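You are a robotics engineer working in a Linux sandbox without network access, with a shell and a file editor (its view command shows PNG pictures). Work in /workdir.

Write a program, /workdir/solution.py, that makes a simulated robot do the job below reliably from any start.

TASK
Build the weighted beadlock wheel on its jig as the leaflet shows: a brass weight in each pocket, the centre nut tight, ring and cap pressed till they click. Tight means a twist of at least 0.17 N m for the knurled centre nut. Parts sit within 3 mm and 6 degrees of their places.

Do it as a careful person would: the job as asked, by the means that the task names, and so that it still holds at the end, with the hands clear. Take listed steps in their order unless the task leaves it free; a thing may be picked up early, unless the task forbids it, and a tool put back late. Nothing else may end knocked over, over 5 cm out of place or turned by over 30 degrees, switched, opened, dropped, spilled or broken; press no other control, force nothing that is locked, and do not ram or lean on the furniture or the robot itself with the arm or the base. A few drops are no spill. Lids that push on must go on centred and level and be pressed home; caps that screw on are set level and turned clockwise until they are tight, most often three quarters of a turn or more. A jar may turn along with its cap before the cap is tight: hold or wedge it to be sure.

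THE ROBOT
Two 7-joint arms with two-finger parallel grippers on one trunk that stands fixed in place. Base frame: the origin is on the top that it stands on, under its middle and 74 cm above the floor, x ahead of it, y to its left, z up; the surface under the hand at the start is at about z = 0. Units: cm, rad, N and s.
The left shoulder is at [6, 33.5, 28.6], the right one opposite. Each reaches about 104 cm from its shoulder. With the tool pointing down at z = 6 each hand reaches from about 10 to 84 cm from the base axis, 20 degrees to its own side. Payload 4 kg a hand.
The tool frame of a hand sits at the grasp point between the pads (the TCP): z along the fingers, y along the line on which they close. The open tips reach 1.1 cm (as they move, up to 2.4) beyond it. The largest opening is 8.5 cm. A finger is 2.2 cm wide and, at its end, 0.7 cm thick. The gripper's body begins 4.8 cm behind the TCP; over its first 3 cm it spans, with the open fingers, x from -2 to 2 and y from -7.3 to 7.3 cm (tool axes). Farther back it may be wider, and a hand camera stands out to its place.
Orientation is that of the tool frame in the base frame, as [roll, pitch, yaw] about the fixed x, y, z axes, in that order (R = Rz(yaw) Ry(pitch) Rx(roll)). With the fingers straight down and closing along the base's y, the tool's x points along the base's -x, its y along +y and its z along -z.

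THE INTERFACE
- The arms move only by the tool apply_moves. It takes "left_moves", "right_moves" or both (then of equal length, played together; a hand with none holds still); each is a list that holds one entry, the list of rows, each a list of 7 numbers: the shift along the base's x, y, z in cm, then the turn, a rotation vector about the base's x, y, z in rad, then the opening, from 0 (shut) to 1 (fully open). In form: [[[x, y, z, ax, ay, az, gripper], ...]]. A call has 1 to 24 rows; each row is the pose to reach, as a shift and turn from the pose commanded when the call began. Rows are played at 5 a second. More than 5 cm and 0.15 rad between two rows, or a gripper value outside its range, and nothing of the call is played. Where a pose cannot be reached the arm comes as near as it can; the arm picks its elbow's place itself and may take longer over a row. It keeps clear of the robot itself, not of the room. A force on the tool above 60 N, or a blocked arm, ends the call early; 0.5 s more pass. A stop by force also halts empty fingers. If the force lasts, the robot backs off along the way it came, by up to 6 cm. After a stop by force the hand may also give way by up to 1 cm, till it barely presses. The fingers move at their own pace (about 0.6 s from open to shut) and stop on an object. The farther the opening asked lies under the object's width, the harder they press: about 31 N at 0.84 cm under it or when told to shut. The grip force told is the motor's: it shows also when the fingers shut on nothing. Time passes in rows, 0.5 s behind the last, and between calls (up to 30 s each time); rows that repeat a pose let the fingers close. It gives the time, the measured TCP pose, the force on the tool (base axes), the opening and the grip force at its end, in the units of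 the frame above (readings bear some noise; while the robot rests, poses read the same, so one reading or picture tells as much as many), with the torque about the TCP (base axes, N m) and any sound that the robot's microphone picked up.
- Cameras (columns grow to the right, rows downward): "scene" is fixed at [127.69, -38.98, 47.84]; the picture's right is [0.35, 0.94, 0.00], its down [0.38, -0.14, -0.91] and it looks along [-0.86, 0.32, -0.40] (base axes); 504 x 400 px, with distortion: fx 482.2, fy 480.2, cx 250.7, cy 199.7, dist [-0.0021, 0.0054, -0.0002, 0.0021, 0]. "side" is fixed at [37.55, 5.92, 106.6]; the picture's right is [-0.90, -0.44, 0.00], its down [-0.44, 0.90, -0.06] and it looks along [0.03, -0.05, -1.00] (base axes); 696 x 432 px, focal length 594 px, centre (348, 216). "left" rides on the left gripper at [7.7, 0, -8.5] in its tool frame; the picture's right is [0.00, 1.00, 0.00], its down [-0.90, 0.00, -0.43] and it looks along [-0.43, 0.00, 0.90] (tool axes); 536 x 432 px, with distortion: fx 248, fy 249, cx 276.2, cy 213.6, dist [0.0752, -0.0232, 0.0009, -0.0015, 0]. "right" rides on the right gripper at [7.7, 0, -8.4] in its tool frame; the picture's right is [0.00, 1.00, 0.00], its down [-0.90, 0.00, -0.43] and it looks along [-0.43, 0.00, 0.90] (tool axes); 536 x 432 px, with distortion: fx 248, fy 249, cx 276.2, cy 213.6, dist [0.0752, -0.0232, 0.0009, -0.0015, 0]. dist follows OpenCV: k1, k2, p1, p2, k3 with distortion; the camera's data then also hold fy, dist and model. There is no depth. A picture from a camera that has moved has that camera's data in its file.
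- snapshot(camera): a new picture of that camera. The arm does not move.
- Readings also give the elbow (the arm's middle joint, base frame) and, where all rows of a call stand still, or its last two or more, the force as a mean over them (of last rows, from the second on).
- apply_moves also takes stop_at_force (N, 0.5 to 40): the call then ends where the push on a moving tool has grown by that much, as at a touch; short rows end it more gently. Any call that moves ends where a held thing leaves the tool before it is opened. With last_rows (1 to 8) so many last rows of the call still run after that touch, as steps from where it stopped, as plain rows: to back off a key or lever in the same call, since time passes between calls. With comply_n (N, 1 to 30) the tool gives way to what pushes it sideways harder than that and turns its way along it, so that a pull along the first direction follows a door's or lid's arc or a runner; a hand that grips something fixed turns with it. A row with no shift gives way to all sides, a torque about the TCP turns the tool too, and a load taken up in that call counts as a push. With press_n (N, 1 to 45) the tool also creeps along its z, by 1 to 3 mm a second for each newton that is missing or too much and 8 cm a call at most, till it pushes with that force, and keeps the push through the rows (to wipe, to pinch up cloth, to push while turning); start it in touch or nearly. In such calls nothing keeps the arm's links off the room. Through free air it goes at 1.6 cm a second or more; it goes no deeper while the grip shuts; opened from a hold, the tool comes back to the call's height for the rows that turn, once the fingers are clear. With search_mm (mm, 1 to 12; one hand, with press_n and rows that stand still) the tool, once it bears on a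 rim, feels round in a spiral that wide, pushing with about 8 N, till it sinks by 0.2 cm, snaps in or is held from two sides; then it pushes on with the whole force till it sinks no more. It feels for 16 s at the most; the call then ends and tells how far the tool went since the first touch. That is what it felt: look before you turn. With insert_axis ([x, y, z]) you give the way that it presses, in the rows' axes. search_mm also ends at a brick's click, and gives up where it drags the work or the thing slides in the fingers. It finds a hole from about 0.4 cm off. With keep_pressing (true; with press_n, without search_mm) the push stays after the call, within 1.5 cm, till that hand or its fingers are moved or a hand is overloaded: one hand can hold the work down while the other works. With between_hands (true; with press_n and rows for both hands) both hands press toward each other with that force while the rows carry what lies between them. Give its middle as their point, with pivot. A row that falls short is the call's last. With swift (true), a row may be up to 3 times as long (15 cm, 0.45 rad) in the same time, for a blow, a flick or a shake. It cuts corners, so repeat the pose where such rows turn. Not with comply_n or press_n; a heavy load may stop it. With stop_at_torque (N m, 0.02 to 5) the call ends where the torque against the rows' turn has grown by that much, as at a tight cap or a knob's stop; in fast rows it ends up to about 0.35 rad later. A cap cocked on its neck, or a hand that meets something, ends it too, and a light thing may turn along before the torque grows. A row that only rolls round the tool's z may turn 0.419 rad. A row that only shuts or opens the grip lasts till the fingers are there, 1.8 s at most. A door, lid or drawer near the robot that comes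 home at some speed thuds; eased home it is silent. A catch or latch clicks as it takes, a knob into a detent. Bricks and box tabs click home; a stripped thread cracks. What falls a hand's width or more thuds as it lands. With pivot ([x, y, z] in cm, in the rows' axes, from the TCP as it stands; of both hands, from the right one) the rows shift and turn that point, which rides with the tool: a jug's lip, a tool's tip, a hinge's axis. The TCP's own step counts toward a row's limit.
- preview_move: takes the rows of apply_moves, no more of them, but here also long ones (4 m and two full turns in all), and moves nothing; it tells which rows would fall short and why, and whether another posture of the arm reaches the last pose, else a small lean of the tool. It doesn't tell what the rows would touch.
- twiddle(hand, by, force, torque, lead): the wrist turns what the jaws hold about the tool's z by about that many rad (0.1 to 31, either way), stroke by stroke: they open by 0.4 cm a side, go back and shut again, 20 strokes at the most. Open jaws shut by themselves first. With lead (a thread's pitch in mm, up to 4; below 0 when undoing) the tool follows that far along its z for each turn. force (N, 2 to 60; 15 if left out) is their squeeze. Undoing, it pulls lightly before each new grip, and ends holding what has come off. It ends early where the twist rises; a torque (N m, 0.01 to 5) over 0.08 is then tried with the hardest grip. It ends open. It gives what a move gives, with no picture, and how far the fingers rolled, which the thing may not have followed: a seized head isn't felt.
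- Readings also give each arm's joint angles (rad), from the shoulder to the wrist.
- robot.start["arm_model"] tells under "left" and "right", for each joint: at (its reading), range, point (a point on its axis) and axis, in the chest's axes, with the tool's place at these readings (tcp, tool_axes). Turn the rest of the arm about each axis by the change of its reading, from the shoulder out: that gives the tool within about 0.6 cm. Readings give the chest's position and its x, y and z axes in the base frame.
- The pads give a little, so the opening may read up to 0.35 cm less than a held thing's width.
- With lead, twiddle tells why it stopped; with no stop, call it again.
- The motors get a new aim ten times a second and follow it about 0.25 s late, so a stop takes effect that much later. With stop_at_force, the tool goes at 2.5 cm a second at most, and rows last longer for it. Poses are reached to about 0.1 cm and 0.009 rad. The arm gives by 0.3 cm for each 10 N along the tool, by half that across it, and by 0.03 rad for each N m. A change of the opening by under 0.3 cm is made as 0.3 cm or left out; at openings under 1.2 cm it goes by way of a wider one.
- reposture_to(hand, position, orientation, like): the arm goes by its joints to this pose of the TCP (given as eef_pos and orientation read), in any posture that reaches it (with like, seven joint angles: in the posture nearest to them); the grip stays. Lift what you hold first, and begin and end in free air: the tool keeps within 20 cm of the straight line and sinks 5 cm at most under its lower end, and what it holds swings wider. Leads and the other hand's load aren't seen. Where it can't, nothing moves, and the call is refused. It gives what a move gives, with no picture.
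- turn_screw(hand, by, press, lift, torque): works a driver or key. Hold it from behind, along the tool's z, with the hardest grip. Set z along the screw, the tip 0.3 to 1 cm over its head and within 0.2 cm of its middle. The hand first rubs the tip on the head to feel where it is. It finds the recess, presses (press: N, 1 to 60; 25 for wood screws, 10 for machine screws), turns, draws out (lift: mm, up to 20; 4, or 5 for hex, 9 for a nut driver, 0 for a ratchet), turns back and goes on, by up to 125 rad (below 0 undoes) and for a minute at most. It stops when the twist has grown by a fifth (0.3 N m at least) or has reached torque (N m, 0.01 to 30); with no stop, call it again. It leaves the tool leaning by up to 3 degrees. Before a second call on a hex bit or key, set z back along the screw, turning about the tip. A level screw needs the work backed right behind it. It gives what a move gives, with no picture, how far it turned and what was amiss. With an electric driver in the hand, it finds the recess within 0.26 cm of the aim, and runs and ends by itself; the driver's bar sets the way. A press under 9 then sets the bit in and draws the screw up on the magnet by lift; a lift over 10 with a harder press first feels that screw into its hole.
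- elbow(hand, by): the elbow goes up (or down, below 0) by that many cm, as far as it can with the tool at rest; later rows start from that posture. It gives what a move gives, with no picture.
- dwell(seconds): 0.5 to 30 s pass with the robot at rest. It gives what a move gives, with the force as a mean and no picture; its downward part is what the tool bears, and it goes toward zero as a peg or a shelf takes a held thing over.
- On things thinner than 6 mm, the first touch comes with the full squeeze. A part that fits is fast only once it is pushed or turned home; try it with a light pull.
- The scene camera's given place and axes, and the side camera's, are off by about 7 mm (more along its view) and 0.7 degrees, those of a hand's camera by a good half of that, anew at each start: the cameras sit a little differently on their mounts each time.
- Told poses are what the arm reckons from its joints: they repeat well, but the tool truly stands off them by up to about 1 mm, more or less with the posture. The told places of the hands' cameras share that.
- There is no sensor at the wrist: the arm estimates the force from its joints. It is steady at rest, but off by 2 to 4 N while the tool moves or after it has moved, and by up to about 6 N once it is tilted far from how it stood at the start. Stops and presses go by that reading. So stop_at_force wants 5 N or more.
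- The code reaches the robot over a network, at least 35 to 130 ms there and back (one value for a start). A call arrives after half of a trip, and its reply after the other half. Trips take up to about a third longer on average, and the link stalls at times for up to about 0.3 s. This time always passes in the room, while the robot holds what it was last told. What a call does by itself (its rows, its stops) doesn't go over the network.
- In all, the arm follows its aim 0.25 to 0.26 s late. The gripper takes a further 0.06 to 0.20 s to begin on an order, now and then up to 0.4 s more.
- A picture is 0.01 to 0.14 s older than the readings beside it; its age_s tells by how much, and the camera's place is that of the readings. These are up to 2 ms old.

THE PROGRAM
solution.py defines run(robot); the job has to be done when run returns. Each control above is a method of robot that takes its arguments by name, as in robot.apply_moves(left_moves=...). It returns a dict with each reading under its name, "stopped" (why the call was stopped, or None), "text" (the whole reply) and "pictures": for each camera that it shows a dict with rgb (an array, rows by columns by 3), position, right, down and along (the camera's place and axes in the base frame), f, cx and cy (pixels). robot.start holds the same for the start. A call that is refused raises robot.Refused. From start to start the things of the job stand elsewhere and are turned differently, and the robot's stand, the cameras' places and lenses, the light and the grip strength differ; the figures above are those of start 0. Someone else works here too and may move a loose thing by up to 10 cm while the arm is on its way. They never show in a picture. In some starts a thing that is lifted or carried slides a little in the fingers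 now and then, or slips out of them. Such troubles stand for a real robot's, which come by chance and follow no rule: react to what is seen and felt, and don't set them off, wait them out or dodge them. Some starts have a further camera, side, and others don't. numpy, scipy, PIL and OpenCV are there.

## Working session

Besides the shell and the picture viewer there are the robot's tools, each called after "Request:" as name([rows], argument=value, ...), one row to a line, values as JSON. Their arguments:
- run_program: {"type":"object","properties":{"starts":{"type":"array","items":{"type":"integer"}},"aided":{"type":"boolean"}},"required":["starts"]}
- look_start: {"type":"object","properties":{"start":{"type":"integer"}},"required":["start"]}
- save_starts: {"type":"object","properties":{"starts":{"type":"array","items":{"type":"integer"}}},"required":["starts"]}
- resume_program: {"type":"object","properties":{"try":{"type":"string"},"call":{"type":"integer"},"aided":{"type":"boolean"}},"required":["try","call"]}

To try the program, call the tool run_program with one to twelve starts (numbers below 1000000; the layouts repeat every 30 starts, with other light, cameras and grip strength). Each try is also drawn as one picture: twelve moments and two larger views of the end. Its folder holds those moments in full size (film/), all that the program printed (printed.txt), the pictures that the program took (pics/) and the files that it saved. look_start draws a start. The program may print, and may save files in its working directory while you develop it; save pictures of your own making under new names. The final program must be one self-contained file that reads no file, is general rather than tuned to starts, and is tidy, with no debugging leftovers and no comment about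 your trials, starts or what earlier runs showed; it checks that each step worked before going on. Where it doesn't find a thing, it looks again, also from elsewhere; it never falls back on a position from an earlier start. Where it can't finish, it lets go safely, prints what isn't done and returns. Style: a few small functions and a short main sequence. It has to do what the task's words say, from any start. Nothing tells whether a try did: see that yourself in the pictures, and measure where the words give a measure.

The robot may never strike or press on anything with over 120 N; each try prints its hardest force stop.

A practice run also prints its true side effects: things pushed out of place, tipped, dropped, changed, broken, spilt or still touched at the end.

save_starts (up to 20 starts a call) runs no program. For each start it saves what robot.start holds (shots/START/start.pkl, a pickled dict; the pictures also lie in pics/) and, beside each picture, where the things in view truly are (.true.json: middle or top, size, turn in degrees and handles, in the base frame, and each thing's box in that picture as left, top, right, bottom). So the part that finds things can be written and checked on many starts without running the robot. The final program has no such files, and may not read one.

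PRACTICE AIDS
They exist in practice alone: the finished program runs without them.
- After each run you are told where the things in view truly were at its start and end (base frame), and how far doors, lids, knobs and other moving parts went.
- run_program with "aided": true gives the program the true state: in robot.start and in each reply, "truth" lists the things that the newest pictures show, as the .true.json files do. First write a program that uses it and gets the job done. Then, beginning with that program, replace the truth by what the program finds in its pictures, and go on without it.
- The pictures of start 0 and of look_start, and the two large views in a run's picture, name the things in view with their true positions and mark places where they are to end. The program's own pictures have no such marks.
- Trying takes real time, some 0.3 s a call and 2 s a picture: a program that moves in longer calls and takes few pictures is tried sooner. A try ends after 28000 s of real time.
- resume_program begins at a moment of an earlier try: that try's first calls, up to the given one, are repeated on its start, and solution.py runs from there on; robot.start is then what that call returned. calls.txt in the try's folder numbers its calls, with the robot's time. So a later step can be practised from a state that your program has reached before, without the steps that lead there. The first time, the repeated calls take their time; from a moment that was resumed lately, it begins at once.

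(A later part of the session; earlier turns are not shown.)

```bash
cd /workdir; cat src/a_base.py src/b_view.py
```

```text
"""Builds the weighted beadlock wheel on its jig. Lengths are in cm, angles in rad, forces in N."""
from contextlib import suppress
from dataclasses import dataclass, field
from functools import cache, cached_property
from heapq import heapify, heappop, heappush
from itertools import islice, product

import cv2
import numpy as np
from scipy import ndimage
from scipy.optimize import least_squares
from scipy.spatial.distance import cdist
from scipy.spatial.transform import Rotation

UP = np.array([0.0, 0.0, 1.0])
FLAT = np.eye(3)[:2]
DIRECTIONS = np.arange(24) * np.pi / 12
FULL_OPENING = 8.5
CAMERA = np.array([7.7, 0, -8.5])  # in the tool's frame
UPPER_ARM, FOREARM, WRIST = 42.1, 31.4, 31.0  # the last from wrist to TCP
CLEAR_ROWS = 245  # picture rows above the fingers
COLOURS = 'mat', 'brass', 'wood', 'red', 'blue', 'dark', 'pale', 'glare'
EDGE = 1.0  # contrast of a faint edge
STATIONS = ((38, -1.0, (-2.0, 0, 2.0)), (38, -0.4, (2.2, 0, -2.2)),  # radius, swing, turns of the wrist
            (38, 0.5, (-2.0, 1.6)), (60, -0.55, (1.6, -1.6)))
FOUND, SURE = 0.17, 0.33  # the least quality of a fit that counts, and of one that leaves no doubt
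SLIDES = np.arange(-40, 41) * 0.03
CELL = 0.25
GRID = np.stack(np.meshgrid(np.arange(-8, 96, CELL), np.arange(-72, 72, CELL), 0, indexing='ij'), -1)[:, :, 0]


@dataclass
class Part:
    colours: tuple      # the colours that it may show
    profile: list       # stacked tubes: inner radius, outer radius, bottom, top
    signs: list         # how it shows from above: colours, height, inner radius, outer radius
    width: float = 0.0  # between the pads
    tip: float = 0.0    # height of the fingertips over its underside
    floor: float = 0.1  # the lowest that a corner of a leaning finger may come
    seat: float = 0.0   # height of its underside in the wheel
    wall: float = 0.0   # how far off its axis it is gripped

    @property
    def radius(self):
        return max(tube[1] for tube in self.profile)

    @property
    def height(self):
        return max(tube[3] for tube in self.profile)


GREY = 'dark', 'pale'
PARTS = {
    'jig': Part(GREY, [(0, 4.8, 0, 0.8), (0, 1.6, 0.8, 3.0)],
                [(GREY, 0.8, 2, 4.5), (GREY, 2.6, 0, 1.5), (('mat',), 0.8, 5.2, 6)]),
    'hub': Part(('blue',), [(0, 0.75, 0, 0.85), (0, 1.2, 0.85, 1.0), (0, 0.67, 1.0, 3.1), (0, 0.36, 3.1, 7.8)],
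                [(('blue',), 0.8, 0, 0.7)], 1.4, 1.3, 1.2, 2.2),
    'disc': Part(('brass',), [(0.77, 2.47, 0.05, 0.69)], [(('brass',), 0.8, 1, 2.3)], 5.0, 0.15, 0.1, 3.3),
    'inner rim': Part(GREY, [(0.7, 2.82, 0.1, 0.36), (0.7, 2.32, 0.36, 1.76)],
                      [(('pale',), 0.8, 2.2, 2.7), (GREY, 1.6, 0, 2.2), (('mat',), 0, 3.5, 4.2)], 4.7, 0.7, 0.5, 4.0),
    'weight': Part(('brass',), [(0, 0.52, 0.03, 2.04), (0, 0.4, 2.04, 2.2)], [(('brass',), 1.6, 0, 0.4)], 1.1, 1.4, 0.1, 4.4),
    'plate': Part(('pale',), [(0.38, 2.3, 0.05, 0.28), (0.38, 0.77, 0.28, 1.1)],
                  [(('pale',), 0, 0.8, 2), (('mat',), 0, 2.6, 3)], 1.6, 0.45, 0.4, 6.6),
    'tyre': Part(GREY, [(2.41, 5.35, 0.03, 3.73)], [(('dark',), 3.8, 2.8, 5.2), (('mat',), 0, 7.5, 8.5)],
                 3.15, 2.75, 1.5, 4.4, 3.77),
    'outer rim': Part(GREY, [(1.92, 2.87, 0.45, 0.82), (1.92, 2.13, 0.82, 1.22), (0.39, 1.08, 0, 1.22)],
                      [(('pale',), 0.8, 2.2, 2.7), (GREY, 0.8, 0, 1), (('mat',), 0, 3.5, 4.2)], 5.7, 0.45, 0.1, 7.8),
    'ring': Part(('red',), [(2.22, 2.83, 0.05, 0.49)], [(('red',), (0, 2.6), 2.2, 2.85)], 5.7, 0.1, 0.1, 8.7),
    'nut': Part(GREY, [(0.4, 1.14, 0.07, 1.08), (0.4, 0.74, 1.08, 1.53)],
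                [(('dark',), 0.8, 0, 1), (('mat',), 0, 2, 2.6)], 2.4, 0.2, 0.1, 9.7),
    'cap': Part(('red',), [(0.85, 1.13, 0.06, 0.6), (0, 1.13, 0.6, 0.88), (0, 0.97, 0.88, 1.2)],
                [(('red',), 0.8, 0, 1), (('mat',), 0, 2, 2.6)], 2.3, 0.3, 0.1, 10.2),
}
ORDER = 'hub', 'disc', 'inner rim', *['weight'] * 6, 'plate', 'tyre', 'outer rim', 'ring', 'nut', 'cap'
SHAFT_TOP, BLOCK_TOP, REST_TOP = 10.0, 1.2, 2.2
# Parts that may topple: how far up their axis they are gripped then, and how far the hand may lean to set them down.
TOPPLING = {'hub': (2.3, -1.1, 0.75), 'weight': (1.2, -0.75, 0.62), 'nut': (0.65, -0.98, 0.66), 'cap': (0.6, -0.98, 0.66)}


@dataclass(eq=False)
class Thing:
    name: str
    position: np.ndarray  # the middle of its underside
    axis: np.ndarray = field(default_factory=UP.copy)
    quality: float = 0.0

    @property
    def part(self):
        return PARTS[self.name]

    @property
    def middle(self):
        return self.position + self.axis * self.part.height / 2

    @property
    def upright(self):
        return self.axis[2] > 0.99

    @property
    def leaning(self):
        return self.name not in TOPPLING and not self.upright

    @property
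    def reversed(self):
        return Thing(self.name, self.position + self.axis * self.part.height, -self.axis, self.quality)

    @cached_property
    def frame(self):
        return Rotation.align_vectors([self.axis], [UP])[0].as_matrix()


class Failed(Exception):
    """A step did not work; it may be tried again."""


class Dropped(Failed):
    """A part fell, and has to be looked for."""


class Stuck(Exception):
    """The job cannot go on."""


# ---------------------------------------------------------------- geometry

def wrap(angle):
    return (angle + np.pi) % (2 * np.pi) - np.pi


def heading(angle):
    return np.stack([np.cos(angle), np.sin(angle), 0 * angle], -1)


def at_height(point, z):
    return np.array([point[0], point[1], z], float)


def apart(a, b):
    """Distance as seen from above."""
    return np.linalg.norm(np.asarray(a)[..., :2] - np.asarray(b)[..., :2], axis=-1)


def tool_axes(yaw, tilt=0.0):
    """Fingers down, the camera toward yaw, the wrist leaning toward the camera by tilt."""
    c, s, upright, leaning = np.cos(yaw), np.sin(yaw), np.cos(tilt), np.sin(tilt)
    return np.array([[c * upright, s, -c * leaning], [s * upright, -c, -s * leaning], [-leaning, 0, -upright]])


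def backed_off(position, axes, rise):
    return position + axes[:, 2] * rise / axes[2, 2]


def tip_reach(width):
    """How far the fingertips stand beyond the TCP at an opening."""
    return np.sqrt(32.66 - (width / 2 - 0.6) ** 2) - 3.3


# ---------------------------------------------------------------- the arms

class Arm:
    def __init__(self, robot, hand):
        self.robot, self.hand = robot, hand
        self.side = 1 if hand == 'left' else -1
        self.shoulder = np.array([6.0, 33.2 * self.side, 28.6])
        self.reading = robot.start
        self.asked = min(self.opening, FULL_OPENING)
        self.mount = np.zeros(6)
        self.jig = None   # where this arm's readings have the jig
        self.load = None  # the thing in the fingers, in the tool's frame
        self.sighted = None  # how it showed when it was taken
        self.trail = []  # the poses by which it came
        self.clicks = 0

    @property
    def position(self):
        return np.array(self.reading[self.hand + '_eef_pos'])

    @property
    def axes(self):
        return Rotation.from_euler('xyz', self.reading[self.hand + '_orientation']).as_matrix()

    @property
    def opening(self):
        return self.reading[self.hand + '_opening']

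    @property
    def joints(self):
        return self.reading[self.hand + '_joint angles']

    @property
    def yaw(self):
        return np.arctan2(self.axes[0, 1], -self.axes[1, 1])

    @property
    def tilt(self):
        return np.arcsin(-self.axes[2, 0])

    def outward(self, point):
        return np.arctan2(point[1] - self.shoulder[1], point[0] - self.shoulder[0])

    def station(self, radius, swing, z):
        """A point by its distance from the shoulder and its swing away from the other arm."""
        return at_height(self.shoulder + radius * heading(swing * self.side), z)

    def drawn_in(self, direction):
        """A pose high over everything on the table."""
        return at_height(self.shoulder + 39 * heading(direction), 35), direction, 0.0

    def told(self, words):
        return words in self.reading['text']

    def play(self, poses, **options):
        """Runs through the poses; tells whether the last one was reached."""
        for first in range(0, len(poses), 23):
            rows = np.array([[*(p - self.position), *Rotation.from_matrix(axes @ self.axes.T).as_rotvec(),
                              self.asked / FULL_OPENING] for p, axes in poses[first:first + 23]])
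            if np.linalg.norm(rows[0, :3]) > 4.5 or np.linalg.norm(rows[0, 3:6]) > 0.14:
                rows = np.vstack([[*rows[0, :6] / 2, rows[0, 6]], rows])
            self.reading = self.robot.apply_moves(**{self.hand + '_moves': [rows.tolist()]}, **options)
            self.clicks += self.told('snap')
            if self.load and self.told('left the tool'):
                lost, self.load = self.load, None
                self.open_to(lost.part.width + 0.6)
                raise Dropped(f'the {lost.name} slipped out of the fingers')
            if self.reading['stopped'] or self.told('out of reach'):
                return False
        return True

    def line(self, position, axes=None, step=4.0, **options):
        shift = position - self.position
        turn = Rotation.from_matrix((self.axes if axes is None else axes) @ self.axes.T).as_rotvec()
        rows = int(max(np.linalg.norm(shift) / step, np.linalg.norm(turn) / 0.12)) + 1
        return self.play([(self.position + t * shift, Rotation.from_rotvec(t * turn).as_matrix() @ self.axes)
                          for t in np.arange(1, rows + 1) / rows], **options)

    def route(self, goal, height=0.0, origin=None):
        """Poses that back off to a height, swing the wrist round the shoulder and come in along the fingers.

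        Goal and origin are each a position, a yaw and a tilt."""
        def polar(place, yaw, tilt, height):
            place = backed_off(place, tool_axes(yaw, tilt), max(height - place[2], 0))
            wrist = place - WRIST * tool_axes(yaw, tilt)[:, 2]
            return [apart(wrist, self.shoulder), self.outward(wrist), place[2], wrap(yaw - self.outward(wrist)), tilt]

        def pose(radius, swing, z, turn, tilt):
            axes = tool_axes(swing + turn, tilt)
            return at_height(self.shoulder + radius * heading(swing) + WRIST * axes[:, 2], z), axes

        roll = 0 if origin else -self.side * self.joints[6]
        origin = origin or (self.position, self.yaw, self.tilt)
        marks = np.array([polar(*origin, 0), polar(*origin, height), polar(*goal, height), polar(*goal, 0)])
        marks[:2, 3] = roll + wrap(marks[:2, 3] - roll)
        poses = [pose(*marks[0])]
        for begin, end in zip(marks, marks[1:]):
            d = abs(end - begin)
            length = np.linalg.norm([d[0], d[1] * max(begin[0], end[0]), d[2]])
            length += WRIST * np.hypot(d[4], (d[1] + d[3]) * max(abs(begin[4]), abs(end[4])))
            rows = int(np.ceil(max(length / 3, np.hypot(d[1] + d[3], d[4]) / 0.13)))
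            poses += [pose(*mark) for mark in np.linspace(begin, end, rows + 1)[1:]]
        return poses

    def settle(self, position, axes):
        """Goes to a pose nearby as exactly as the arm can."""
        self.line(position, axes)
        for _ in range(2):
            if np.linalg.norm(position - self.position) > 0.04:
                self.line(0.3 * self.position + 0.7 * position, axes)

    def feel(self, position, axes=None, step=0.25):
        """Goes slowly and stops at a touch; tells whether the way was free."""
        return self.line(position, axes, step, stop_at_force=6)

    def press(self, force, rows=8, **options):
        self.play([(self.position, self.axes)] * rows, press_n=force, **options)

    def back_off(self, rise):
        self.line(backed_off(self.position, self.axes, rise), step=2)

    def rise_to(self, z):
        for _ in range(3):
            if self.position[2] < z - 0.3:
                self.line(at_height(self.position, z), step=1.5)

    def retrace(self):
        """Goes back the way that it came."""
        if self.trail:
            last = np.argmin([np.linalg.norm(place - self.position) for place, _ in self.trail])
            self.line(*self.trail[last], step=2)
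            self.play(self.trail[last::-1])

    def unfold(self):
        """Brings an arm whose shoulder is turned over backward into the usual posture."""
        if self.joints[1] < -0.1 or abs(self.joints[0]) > 1.7:
            self.rise_to(36)
            place = self.station(38, -0.2, 38)
            orientation = Rotation.from_matrix(tool_axes(self.outward(place))).as_euler('xyz')
            self.reading = self.robot.reposture_to(hand=self.hand, position=place.tolist(),
                                                   orientation=orientation.tolist(), like=[0.2, 0.3, 0, 1.3, 0, 1.5, 0])

    @property
    def held(self):
        """The load as it stands in the room."""
        return Thing(self.load.name, self.position + self.axes @ self.load.position, self.axes @ self.load.axis)

    def over(self, point):
        """How far the load stands over a point; the readings leave out that the arm gives under a push."""
        return self.held.position[2] + 0.02 * self.reading[self.hand + '_wrist_force'][2] - point[2]

    def take_in(self, thing):
        self.load = Thing(thing.name, (thing.position - self.position) @ self.axes, thing.axis @ self.axes)

    def let_go(self, gap=0.9):
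        self.load = None
        self.open_to(self.opening + gap)

    def open_to(self, width):
        self.asked = float(np.clip(width, 0, FULL_OPENING))
        self.play([(self.position, self.axes)])

    def look(self):
        return View(self.robot.snapshot(camera=self.hand)['pictures'][self.hand], self)


# ---------------------------------------------------------------- pictures

class View:
    """A hand camera's picture with the place that it was taken from."""

    def __init__(self, picture, arm):
        self.picture, self.arm = picture, arm
        self.rgb, self.known = picture['rgb'], {}
        self.hand = arm.position, arm.axes, arm.opening
        self.correct(arm.mount)

    def correct(self, mount):
        """Applies the shift and turn by which the camera sits off its told place."""
        axes = np.array([self.picture[name] for name in ('right', 'down', 'along')]).T
        self.eye = self.picture['position'] + axes @ mount[:3]
        self.axes = axes @ Rotation.from_rotvec(mount[3:]).as_matrix()
        return self

    def project(self, points):
        lens = self.picture
        local = (points - self.eye) @ self.axes
        x, y = (local[..., i] / np.maximum(local[..., 2], 1e-3) for i in (0, 1))
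        k1, k2, p1, p2, k3 = lens.get('dist', np.zeros(5))
        r2 = np.minimum(x * x + y * y, 2.5)
        gain = 1 + r2 * (k1 + r2 * (k2 + r2 * k3))
        column = lens['f'] * (x * gain + 2 * p1 * x * y + p2 * (r2 + 2 * x * x)) + lens['cx']
        row = lens.get('fy', lens['f']) * (y * gain + p1 * (r2 + 2 * y * y) + 2 * p2 * x * y) + lens['cy']
        return np.clip(np.stack([column, row], -1), -1e4, 1e4)

    def sample(self, image, pixels):
        flat = pixels.reshape(-1, pixels.shape[-2], 2).astype(np.float32)
        values = cv2.remap(np.asarray(image, np.float32), flat, None, cv2.INTER_LINEAR)
        return values.reshape(pixels.shape[:-1] + image.shape[2:])

    def blurred(self, width):
        return cv2.GaussianBlur(self.rgb.astype(np.float32), (0, 0), width)

    @cached_property
    def tone(self):
        return np.sqrt(self.blurred(0.7) + 4)

    @cached_property
    def colours(self):
        """How well each pixel suits each of COLOURS, judged against the blue of the mat."""
        log = np.log(self.blurred(0.6) + 8)
        top = log[:CLEAR_ROWS:3, ::3].reshape(-1, 3)
        top = top[top.mean(1) >= min(4.2, np.median(top.mean(1)))]
        blueness = top[:, 2] - top[:, 0]
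        matlike = abs(blueness - np.percentile(blueness, 85, method='lower')) < 0.1
        r, g, b = np.moveaxis(log - np.median(top[matlike], 0), -1, 0)
        warmth, light = r - b, (r + g + b) / 3
        brass = ramp(g - b - 1.5 * (r - g), 0.03, 0.18) * ramp(warmth, 0.35, 0.6)
        red = ramp(r - g, 0.5, 0.8)
        wood = ramp(warmth, 0.55, 0.75) * (1 - brass) * (1 - red)
        blue = ramp(warmth, -0.25, -0.6)
        mat = ramp(abs(warmth), 0.16, 0.09) * ramp(light, -1.0, -0.7)
        grey = ramp(warmth, 0.6, 0.45) * (1 - blue) * (1 - mat) * (1 - brass)
        glare = ramp(self.rgb.min(-1), 180.0, 220.0) * ramp(self.rgb[..., 0], 235.0, 250.0)
        maps = mat, brass, wood, red, blue, grey * ramp(light, -0.3, -0.6), grey * ramp(light, -0.6, -0.3), glare
        return dict(zip(COLOURS, (m.astype(np.float16) for m in maps)))

    def suits(self, colours):
        """How well each pixel may belong to a thing of these colours; glare may lie on anything."""
        if colours not in self.known:
            suits = sum(self.colours[name].astype(np.float32) for name in colours)
            self.known[colours] = np.maximum(suits, self.colours['glare'])
        return self.known[colours]


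def ramp(values, zero, one):
    return np.clip((values - zero) / (one - zero), 0, 1)


def overlay(views, grid, z):
    """The views' mean opinion on the colour at each grid point, were it at height z."""
    points = (grid + z * UP).astype(np.float32)
    sums, total = dict.fromkeys(COLOURS, 0), 1e-3
    for view in views:
        pixels = view.project(points)
        ray = points - view.eye
        weight = (abs(ray[..., 2]) / 40) * (1600 / (ray * ray).sum(-1)) ** 1.5
        weight *= view.sample(np.ones_like(view.rgb[:CLEAR_ROWS, :, 0]), pixels) > 0.99
        total = total + weight
        for name in COLOURS:
            sums[name] = sums[name] + weight * view.sample(view.colours[name], pixels)
    return {name: (sums[name] / (total + 0.3 * (name != 'mat'))).astype(np.float32) for name in COLOURS}
```

```bash
cd /workdir; cat src/c_survey.py src/d_fit.py src/e_plan.py
```

```text
# ---------------------------------------------------------------- the table as a whole

def ring_mean(image, inner, outer):
    steps = np.arange(-int(outer / CELL), int(outer / CELL) + 1) * CELL
    radius = np.hypot(*np.meshgrid(steps, steps))
    kernel = ((radius >= inner) & (radius <= outer)).astype(np.float32)
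    return cv2.filter2D(image, -1, kernel / kernel.sum())


def clearing(free):
    """Each cell's distance from the nearest cell that is not free."""
    return ndimage.distance_transform_edt(free) * CELL


def cell(points):
    index = np.rint((np.asarray(points)[..., :2] - GRID[0, 0, :2]) / CELL).astype(int)
    return tuple(np.moveaxis(np.clip(index, 0, np.array(GRID.shape[:2]) - 1), -1, 0))


class Survey:
    """What a set of views from high up shows: the mat, the wood, what stands tall, likely places of parts."""

    def __init__(self, views, heights=(0, 0.8, 1.6, 2.6, 3.8)):
        self.layers = {z: overlay(views, GRID, z) for z in heights}
        self.mat = self.layers[0]['mat'] > 0.3
        robot = (apart(GRID, [0, 0]) < 5.8) | (apart(abs(GRID), [6, 33.2]) < 5.2) | (GRID[..., 0] < -3)
        self.tall = (clearing(clearing(~self.mat) <= 8) < 11.5) & ~self.mat
        self.table = ~self.tall & ~robot

    @property
    def wood(self):
        return self.table & (self.layers[0.8]['wood'] + self.layers[1.6]['wood'] > 0.8)

    def shows_mat(self, place):
        return self.mat[apart(GRID, place) < 8].mean() > 0.4

    def likeness(self, signs):
        score = self.table.astype(np.float32)
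        for colours, heights, inner, outer in signs:
            score *= np.max([ring_mean(sum(self.layers[z][colour] for colour in colours), inner, outer)
                             for z in np.atleast_1d(heights)], 0)
        return score

    def candidates(self, name, count, taken):
        """The likeliest places of a part, away from the things that are accounted for."""
        score, found = self.likeness(PARTS[name].signs), []
        for thing in taken:
            if thing.name != 'jig' or PARTS[name].colours[0] in GREY:
                score[apart(GRID, thing.position) < thing.part.radius + 0.4 * PARTS[name].radius] = 0
        while len(found) < count and score.max() > 0.12:
            best = np.unravel_index(score.argmax(), score.shape)
            found.append(Thing(name, GRID[best] + 2.2 * UP * (name == 'ring'), quality=float(score[best])))
            score[apart(GRID, GRID[best]) < PARTS[name].radius + 1] = 0
        return found


# ---------------------------------------------------------------- fitting a part's shape to close views

def circle(radius, z, spacing):
    count = int(np.clip(2 * np.pi * radius / spacing, 6, 160))
    angles = np.arange(count) * 2 * np.pi / count
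    return radius * heading(angles) + z * UP, heading(angles + np.pi / 2)


def in_sight(thing, view, local):
    """Which points of a thing neither it nor the fingers hide from the camera."""
    eye = (view.eye - thing.position) @ thing.frame
    rays = (eye - local) / np.linalg.norm(eye - local, axis=1, keepdims=True)
    path = local[:, None] + rays[:, None] * np.geomspace(0.1, 7, 45)[:, None]
    radius, z = np.hypot(path[..., 0], path[..., 1]), path[..., 2]
    position, axes, opening = view.hand
    hidden = hand_gap(thing.position + path @ thing.frame.T, position, axes, hand_boxes(opening)[:3]) < -0.02
    for inner, outer, bottom, top in thing.part.profile:
        hidden |= (radius >= inner + 0.02 * (inner > 0)) & (radius < outer - 0.02) & (z > bottom) & (z < top)
    pixels = view.project(thing.position + local @ thing.frame.T)
    return ~hidden.any(1) & (pixels > 4).all(1) & (pixels < np.array(view.rgb.shape[1::-1]) - 5).all(1)


def outline(thing, view):
    """The edges of a thing that a view should show: points from its position, and their normals in the picture."""
    eye = (view.eye - thing.position) @ thing.frame
    lines = []
    for inner, outer, bottom, top in thing.part.profile:
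        near, far = (top, bottom) if eye[2] > top else (bottom, top)
        lines += [circle(outer, near, 0.15), circle(outer, far, 0.3)] + [circle(inner, near, 0.15)] * (inner > 0)
        if np.hypot(*eye[:2]) > 2 * outer:
            z = np.arange(bottom + 0.15, top - 0.1, 0.15)[:, None]
            for turn in np.array([-1, 1]) * np.arccos(outer / np.hypot(*eye[:2])):
                lines.append((outer * heading(np.arctan2(eye[1], eye[0]) + turn) + z * UP, 0 * z + UP))
    local, tangents = map(np.vstack, zip(*lines))
    seen = in_sight(thing, view, local)
    points, tangents = local[seen] @ thing.frame.T, tangents[seen] @ thing.frame.T
    along = view.project(thing.position + points + 0.05 * tangents) - view.project(thing.position + points)
    return points, along[:, ::-1] * [1, -1] / (np.linalg.norm(along, axis=1, keepdims=True) + 1e-9)


def skin(thing, view):
    """Points on the faces of a thing that a view should show, from its position."""
    local = np.vstack([circle(radius, z, 0.4)[0] for inner, outer, bottom, top in thing.part.profile
                       for radius, z in [*product([(inner + outer) / 2], (bottom, top)), (outer, (bottom + top) / 2)]])
    return local[in_sight(thing, view, local)] @ thing.frame.T


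def contrast(view, pixels, normals):
    """How much more the picture changes across an edge than along it."""
    def change(step):
        return np.linalg.norm(view.sample(view.tone, pixels + step) - view.sample(view.tone, pixels - step), axis=-1)
    return np.maximum(change(normals) - change(normals[..., ::-1] * [1, -1]), 0)


def nearest_edges(view, points, normals, reach):
    """For each point the strongest edge within reach pixels, and its strength."""
    steps = np.arange(-reach, reach + 0.01, 0.25)
    pixels = view.project(points)
    strength = contrast(view, pixels[:, None] + normals[:, None] * steps[:, None], normals[:, None])
    strength = ndimage.gaussian_filter1d(strength, 1.5, axis=1)
    peak = np.clip(strength.argmax(1), 1, len(steps) - 2)
    before, top, after = (strength[np.arange(len(peak)), peak + i] for i in (-1, 0, 1))
    offset = steps[peak] + 0.125 * np.clip((after - before) / (2 * top - before - after + 1e-9), -2, 2)
    return pixels + normals * offset[:, None], top * (top >= np.maximum(before, after))


def match(thing, views, shifts):
    """How well edges and colour agree with the views, for each of some shifts of a thing."""
    edges, hues = [np.zeros((len(shifts), 1))], [np.zeros((len(shifts), 1))]
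    origins = (thing.position + shifts)[:, None]
    for view in views:
        (points, normals), faces = outline(thing, view), skin(thing, view)
        if len(points) and len(faces):
            strength = contrast(view, view.project(origins + points), normals)
            edges.append(strength / (strength + EDGE))
            hues.append(view.sample(view.suits(thing.part.colours), view.project(origins + faces)))
    return np.hstack(edges).mean(1) * np.hstack(hues).mean(1)


def sweep(thing, views, steps, span):
    """The best fitting pose on a grid of shifts round a thing."""
    counts = [np.arange(-int(s / 0.12), int(s / 0.12) + 1) * 0.12 for s in span]
    shifts = np.stack(np.meshgrid(*counts), -1).reshape(-1, len(span)) @ np.array(steps)
    score = match(thing, views, shifts)
    return Thing(thing.name, thing.position + shifts[score.argmax()], thing.axis, score.max())


def refine(thing, views, shifts, turns=()):
    """Draws a thing's outline onto the edges nearby, by the given shifts and turns about its middle."""
    shifts, turns = np.reshape(shifts, (-1, 3)), np.reshape(turns, (-1, 3))

    def moved(x, points):
        turn = Rotation.from_rotvec(x[len(shifts):] @ turns / 2)
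        return thing.middle + x[:len(shifts)] @ shifts + turn.apply(points - thing.middle)

    def errors(x):
        return np.concatenate([x] + [((view.project(moved(x, points)) - pixels) * normals).sum(1) * trust
                                     for view, points, normals, pixels, trust in pairs])

    for reach in (2.5, 1.5, 1.5):
        pairs = []
        for view in views:
            points, normals = outline(thing, view)
            if len(points):
                pixels, strength = nearest_edges(view, thing.position + points, normals, reach)
                pairs.append((view, thing.position + points, normals, pixels, strength / (strength + EDGE)))
        x = least_squares(errors, np.zeros(len(shifts) + len(turns)), loss='soft_l1', f_scale=0.2).x
        position, ahead = moved(x, np.array([thing.position, thing.position + thing.axis]))
        thing = Thing(thing.name, position, ahead - position)
    thing.quality = match(thing, views, np.zeros((1, 3)))[0]
    return thing


def lying(thing, direction):
    """A part on its side, round the same place; the hub rests on its flange and its tip."""
    part = thing.part
    if thing.name == 'hub':
        axis = np.cos(0.115) * heading(direction) - np.sin(0.115) * UP
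        return Thing('hub', at_height(thing.position, 1.32) - 1.2 * axis * [1, 1, 0], axis)
    return Thing(thing.name, at_height(thing.middle, part.radius) - part.height / 2 * heading(direction), heading(direction))


def crispness(thing, views):
    """How much of a thing's outline lies right on the crest of an edge."""
    strength = np.concatenate([nearest_edges(view, thing.position + points, normals, 1.25)[1]
                               for view in views for points, normals in [outline(thing, view)] if len(points)] + [[0]])
    return np.mean(strength / (strength + EDGE))


def usual_poses(guess, jig):
    """How a part may stand or lie at a place; one that fell over the shaft may hang anywhere above its seat."""
    name, away = guess.name, apart(guess.position, jig)
    if away < 1:
        return [Thing(name, at_height(jig, guess.part.seat + z)) for z in np.arange(0, 2.6, 0.2)]
    names = ['inner rim', 'outer rim'] if name.endswith('rim') else [name]
    levels = {'weight': [0, 0.8, BLOCK_TOP], 'ring': [0, REST_TOP]}.get(name, [0, 0.8] if away < 5.5 else [0])
    return [Thing(name, at_height(guess.position, z)) for name in names for z in levels] + [
        lying(guess, direction) for direction in DIRECTIONS if name in TOPPLING]


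def odd_poses(guess):
    """How a flat part may lie on top of something, or lean against it."""
    return [Thing(guess.name, at_height(guess.position, z)) for z in np.arange(0.6, 2.5, 0.3)] + [
        Thing(guess.name, at_height(guess.position, guess.part.radius * np.sin(tilt)),
              np.cos(tilt) * UP + np.sin(tilt) * heading(direction))
        for tilt, direction in product((0.17, 0.32, 0.47, 0.62), DIRECTIONS)]


def best_of(poses, views, count=1):
    return sorted((sweep(pose, views, FLAT, (1.2, 1.2)) for pose in poses), key=lambda thing: -thing.quality)[:count]


def recognise(guess, views, jig):
    """The part and pose that best explain close views of a place."""
    thing, = best_of(best_of(usual_poses(guess, jig), views), views)
    turns = () if thing.upright else UP
    thing = refine(thing, views, FLAT, turns)
    if thing.name in ('nut', 'cap'):
        other = refine(thing.reversed, views, FLAT, turns)
        expected = {t: t.upright or t.axis[:2] @ guess.axis[:2] > 0.7 for t in (thing, other)}
        return max(expected, key=lambda t: crispness(t, views) * (1 + 0.14 * expected[t]))
    return thing


def recognise_odd(guess, views):
    """As recognise, for a flat part that fell or was pushed onto something."""
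    things = [refine(pose, views, np.eye(3), FLAT) for pose in best_of(odd_poses(guess), views, 4)]
    thing = max(things, key=lambda thing: thing.quality)
    return refine(Thing(thing.name, thing.position), views, np.eye(3)) if thing.upright else thing


def calibrate(arm, views, jig):
    """Finds how the hand's camera sits, and where this arm has the jig, from the far rim of the jig's base."""
    rim, tangents = circle(4.82, 0.6, 0.25)

    def errors(x):
        return np.concatenate([x[:3] * 0.75, x[3:6] * 40] + [
            ((view.correct(x[:6]).project(at_height(x[6:], 0) + points) - pixels) * normals).sum(1)
            for view, points, normals, pixels in pairs])

    x = np.r_[arm.mount, jig[:2]]
    for reach in (16, 10, 6, 3, 2):
        pairs, centre = [], at_height(x[6:], 0)
        for view in views:
            pixels = view.correct(x[:6]).project(centre + rim)
            normals = (view.project(centre + rim + 0.05 * tangents) - pixels)[:, ::-1] * [1, -1]
            normals /= np.linalg.norm(normals, axis=1, keepdims=True) + 1e-9
            pixels, strength = nearest_edges(view, centre + rim, normals, reach)
            use = (strength > EDGE / 2) & (((view.eye - centre - rim) * rim)[:, :2].sum(1) < 0)
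            use &= in_sight(Thing('jig', centre), view, rim + 0.2 * UP)
            pairs.append((view, rim[use], normals[use], pixels[use]))
        x = least_squares(errors, x, loss='soft_l1', f_scale=0.3, x_scale=[1, 1, 1, 0.05, 0.05, 0.05, 1, 1]).x
    return x[:6], at_height(x[6:], 0), np.median(abs(errors(x)))


# ---------------------------------------------------------------- keeping clear

def hand_boxes(opening):
    """The hand as boxes that run on backward from their ends: x from, x to, |y| from, |y| to, z of the end."""
    half, tip = opening / 2, tip_reach(opening)
    return [(-1.1, 1.1, half, half + 0.7, tip), (-1.1, 1.1, half, half + 1.3, tip - 0.6),
            (-2, 2, half, half + 3, tip - 3.7), (-2, 2, 0, 7.3, -4.8), (-4.6, 4.6, 0, 4.6, -7.8),
            (0, 10, 0, 2.5, -6.5), (-6.5, 0, 0, 3, -12), (-9, 9, 0, 4.6, -17)]


def hand_gap(points, position, axes, boxes):
    x, y, z = np.moveaxis((points - position) @ axes, -1, 0)
    gaps = []
    for back, front, inner, outer, end in boxes:
        out = np.array([np.maximum(back - x, x - front), np.maximum(inner - abs(y), abs(y) - outer), z - end])
        gaps.append(np.linalg.norm(np.maximum(out, 0), axis=0) + np.minimum(out.max(0), 0))
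    return np.min(gaps, 0)


def balls(points, radius):
    return np.c_[points, np.full(len(points), radius)]


def balls_of(thing):
    """A thing as small balls: x, y, z, radius."""
    local = np.vstack([circle(radius, z, 0.3)[0] for inner, outer, bottom, top in thing.part.profile
                       for radius, z in [(r, top) for r in np.arange(outer, inner, -0.8)]
                       + [(outer, z) for z in np.arange(bottom, top, 0.7)]])
    return balls(thing.position + local @ thing.frame.T, 0)


def robot_balls():
    """The mast with its foot and plate, and the two arms' columns."""
    foot = np.vstack([circle(4.2, z, 0.6)[0] for z in (1, 2, 3.2)] + [circle(3.3, z, 0.6)[0] for z in (5, 7)])
    plate = np.array([[x, y, 9.5] for x in np.arange(-9, 6.6, 0.7) for y in np.linspace(-1.8, 1.8, 7)])
    pole = np.linspace([0, 0, 10], [-15, 0, 70], 40)
    columns = np.vstack([np.linspace([6, y, 0], [6, y, 22], 15) for y in (-33.2, 33.2)])
    return np.vstack([balls(foot, 1), balls(plate, 1.3), balls(pole, 2), balls(columns, 4.9)])


def scenery_balls(survey, jig):
    """The wooden pieces, and what stands tall as a slope that rises away from the jig like the leaflet."""
    cells = GRID[::4, ::4][survey.tall[::4, ::4]]
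    toward = (jig - cells) / np.linalg.norm(jig - cells, axis=1, keepdims=True)
    depth = sum(survey.tall[cell(cells + toward * step)] for step in range(16))
    pieces, count = ndimage.label(ndimage.binary_fill_holes(survey.wood))
    broad = ndimage.maximum(clearing(pieces > 0), pieces, np.arange(count + 1)) > 3.1
    tops = GRID + np.where(broad[pieces], BLOCK_TOP, REST_TOP)[..., None] * UP
    wood = tops[::2, ::2][ndimage.binary_opening(pieces > 0, iterations=2)[::2, ::2]]
    return np.vstack([balls(cells + 1.7 * depth[:, None] * UP, 0.5), balls(wood - 0.3 * UP, 0.3)])


def links(arm, position, axes):
    """Shoulder, elbow and wrist for a pose of the hand, and how far the arm is from the end of its easy reach."""
    wrist = position - WRIST * axes[:, 2]
    span = np.linalg.norm(wrist - arm.shoulder)
    along, hinge = (wrist - arm.shoulder) / span, heading(arm.outward(wrist) + np.pi / 2)
    share = min((UPPER_ARM ** 2 - FOREARM ** 2 + span ** 2) / (2 * span), UPPER_ARM)
    elbow = arm.shoulder + share * along + np.sqrt(UPPER_ARM ** 2 - share ** 2) * np.cross(along, hinge)
    ahead = (elbow - arm.shoulder) @ heading(arm.outward(wrist))
    bend = np.cross(wrist - elbow, axes[:, 2])
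    twist = np.arctan2(np.linalg.norm(np.cross(bend, hinge)), bend @ hinge)
    roll = np.arctan2(bend @ axes[:, 0], -bend @ axes[:, 1])
    kink = np.arctan2(np.linalg.norm(bend), (wrist - elbow) @ axes[:, 2])
    ease = (apart(wrist, arm.shoulder) - 25.6, 71.5 - span, ahead / 2 - 3, wrist[0] + 5,
            3.3 * (1.15 - twist), 6 * (1.85 - kink), 1.25 * (2.5 - abs(roll)))
    return (arm.shoulder, elbow, wrist), min(ease)


def link_points(joints):
    return np.vstack([np.linspace(a, b, 9)[1:] for a, b in zip(joints, joints[1:])])


def room(arm, position, axes, opening, obstacles, load=None, slack=0.0):
    """The least gap that hand, load and arm leave to table and obstacles, up to 3 cm; -9 if out of reach."""
    (joints, ease), boxes = links(arm, position, axes), hand_boxes(opening)
    if ease < -slack:
        return -9.0
    near = obstacles[apart(obstacles, position - 8 * axes[:, 2]) < 20]
    high = obstacles[(obstacles[:, 2] > 15) & (apart(obstacles, arm.shoulder) > 1)][::2]
    gaps = [hand_gap(near[:, :3], position, axes, boxes) - near[:, 3],
            cdist(link_points(joints), high[:, :3]) - high[:, 3] - 5,
            [2 * (position[2] + axes[2] @ [x, 0, box[4]]) - 0.3 for box in boxes[2:] for x in box[:2]]]
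    if load:
        body = balls_of(Thing(load.name, position + axes @ load.position, axes @ load.axis))[::5]
        gaps.append(cdist(body[:, :3], near[:, :3]) - near[:, 3])
    return min(np.min(gap, initial=3) for gap in gaps)


def sees(position, axes, thing, obstacles):
    """Whether nothing stands between the hand's camera and a thing."""
    ray, away = np.linspace(position + axes @ CAMERA, thing.middle, 50), apart(obstacles, thing.middle)
    high = obstacles[(obstacles[:, 2] > thing.middle[2] + 2) & (away > thing.part.radius + 0.2) & (away < 25)]
    return (cdist(ray, high[:, :3]) > high[:, 3] + 0.4).all()


def clear_route(arm, goal, obstacles, opening, origin=None):
    """The lowest route that keeps clear, but for where it leaves or nears a tight place; None if there is none."""
    def gap(pose):
        return room(arm, *pose, opening, obstacles, arm.load, slack)

    routes = [arm.route(goal, height, origin) for height in (0, 9, 12, 15, 19, 23, 28, 35)]
    slack = max(1, 0.3 - links(arm, *routes[0][0])[1])
    first, last = gap(routes[0][0]), gap(routes[0][-1])
    for margin, poses in product((1.4, 0.8), routes):
        rising = 0.2 * np.arange(len(poses)) - 0.3
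        needed = np.minimum(np.minimum(first + rising, last + rising[::-1]), margin)
        if all(gap(poses[i]) > needed[i] for i in np.argsort(np.arange(len(poses)) * 0.618 % 1)):
            return poses
```

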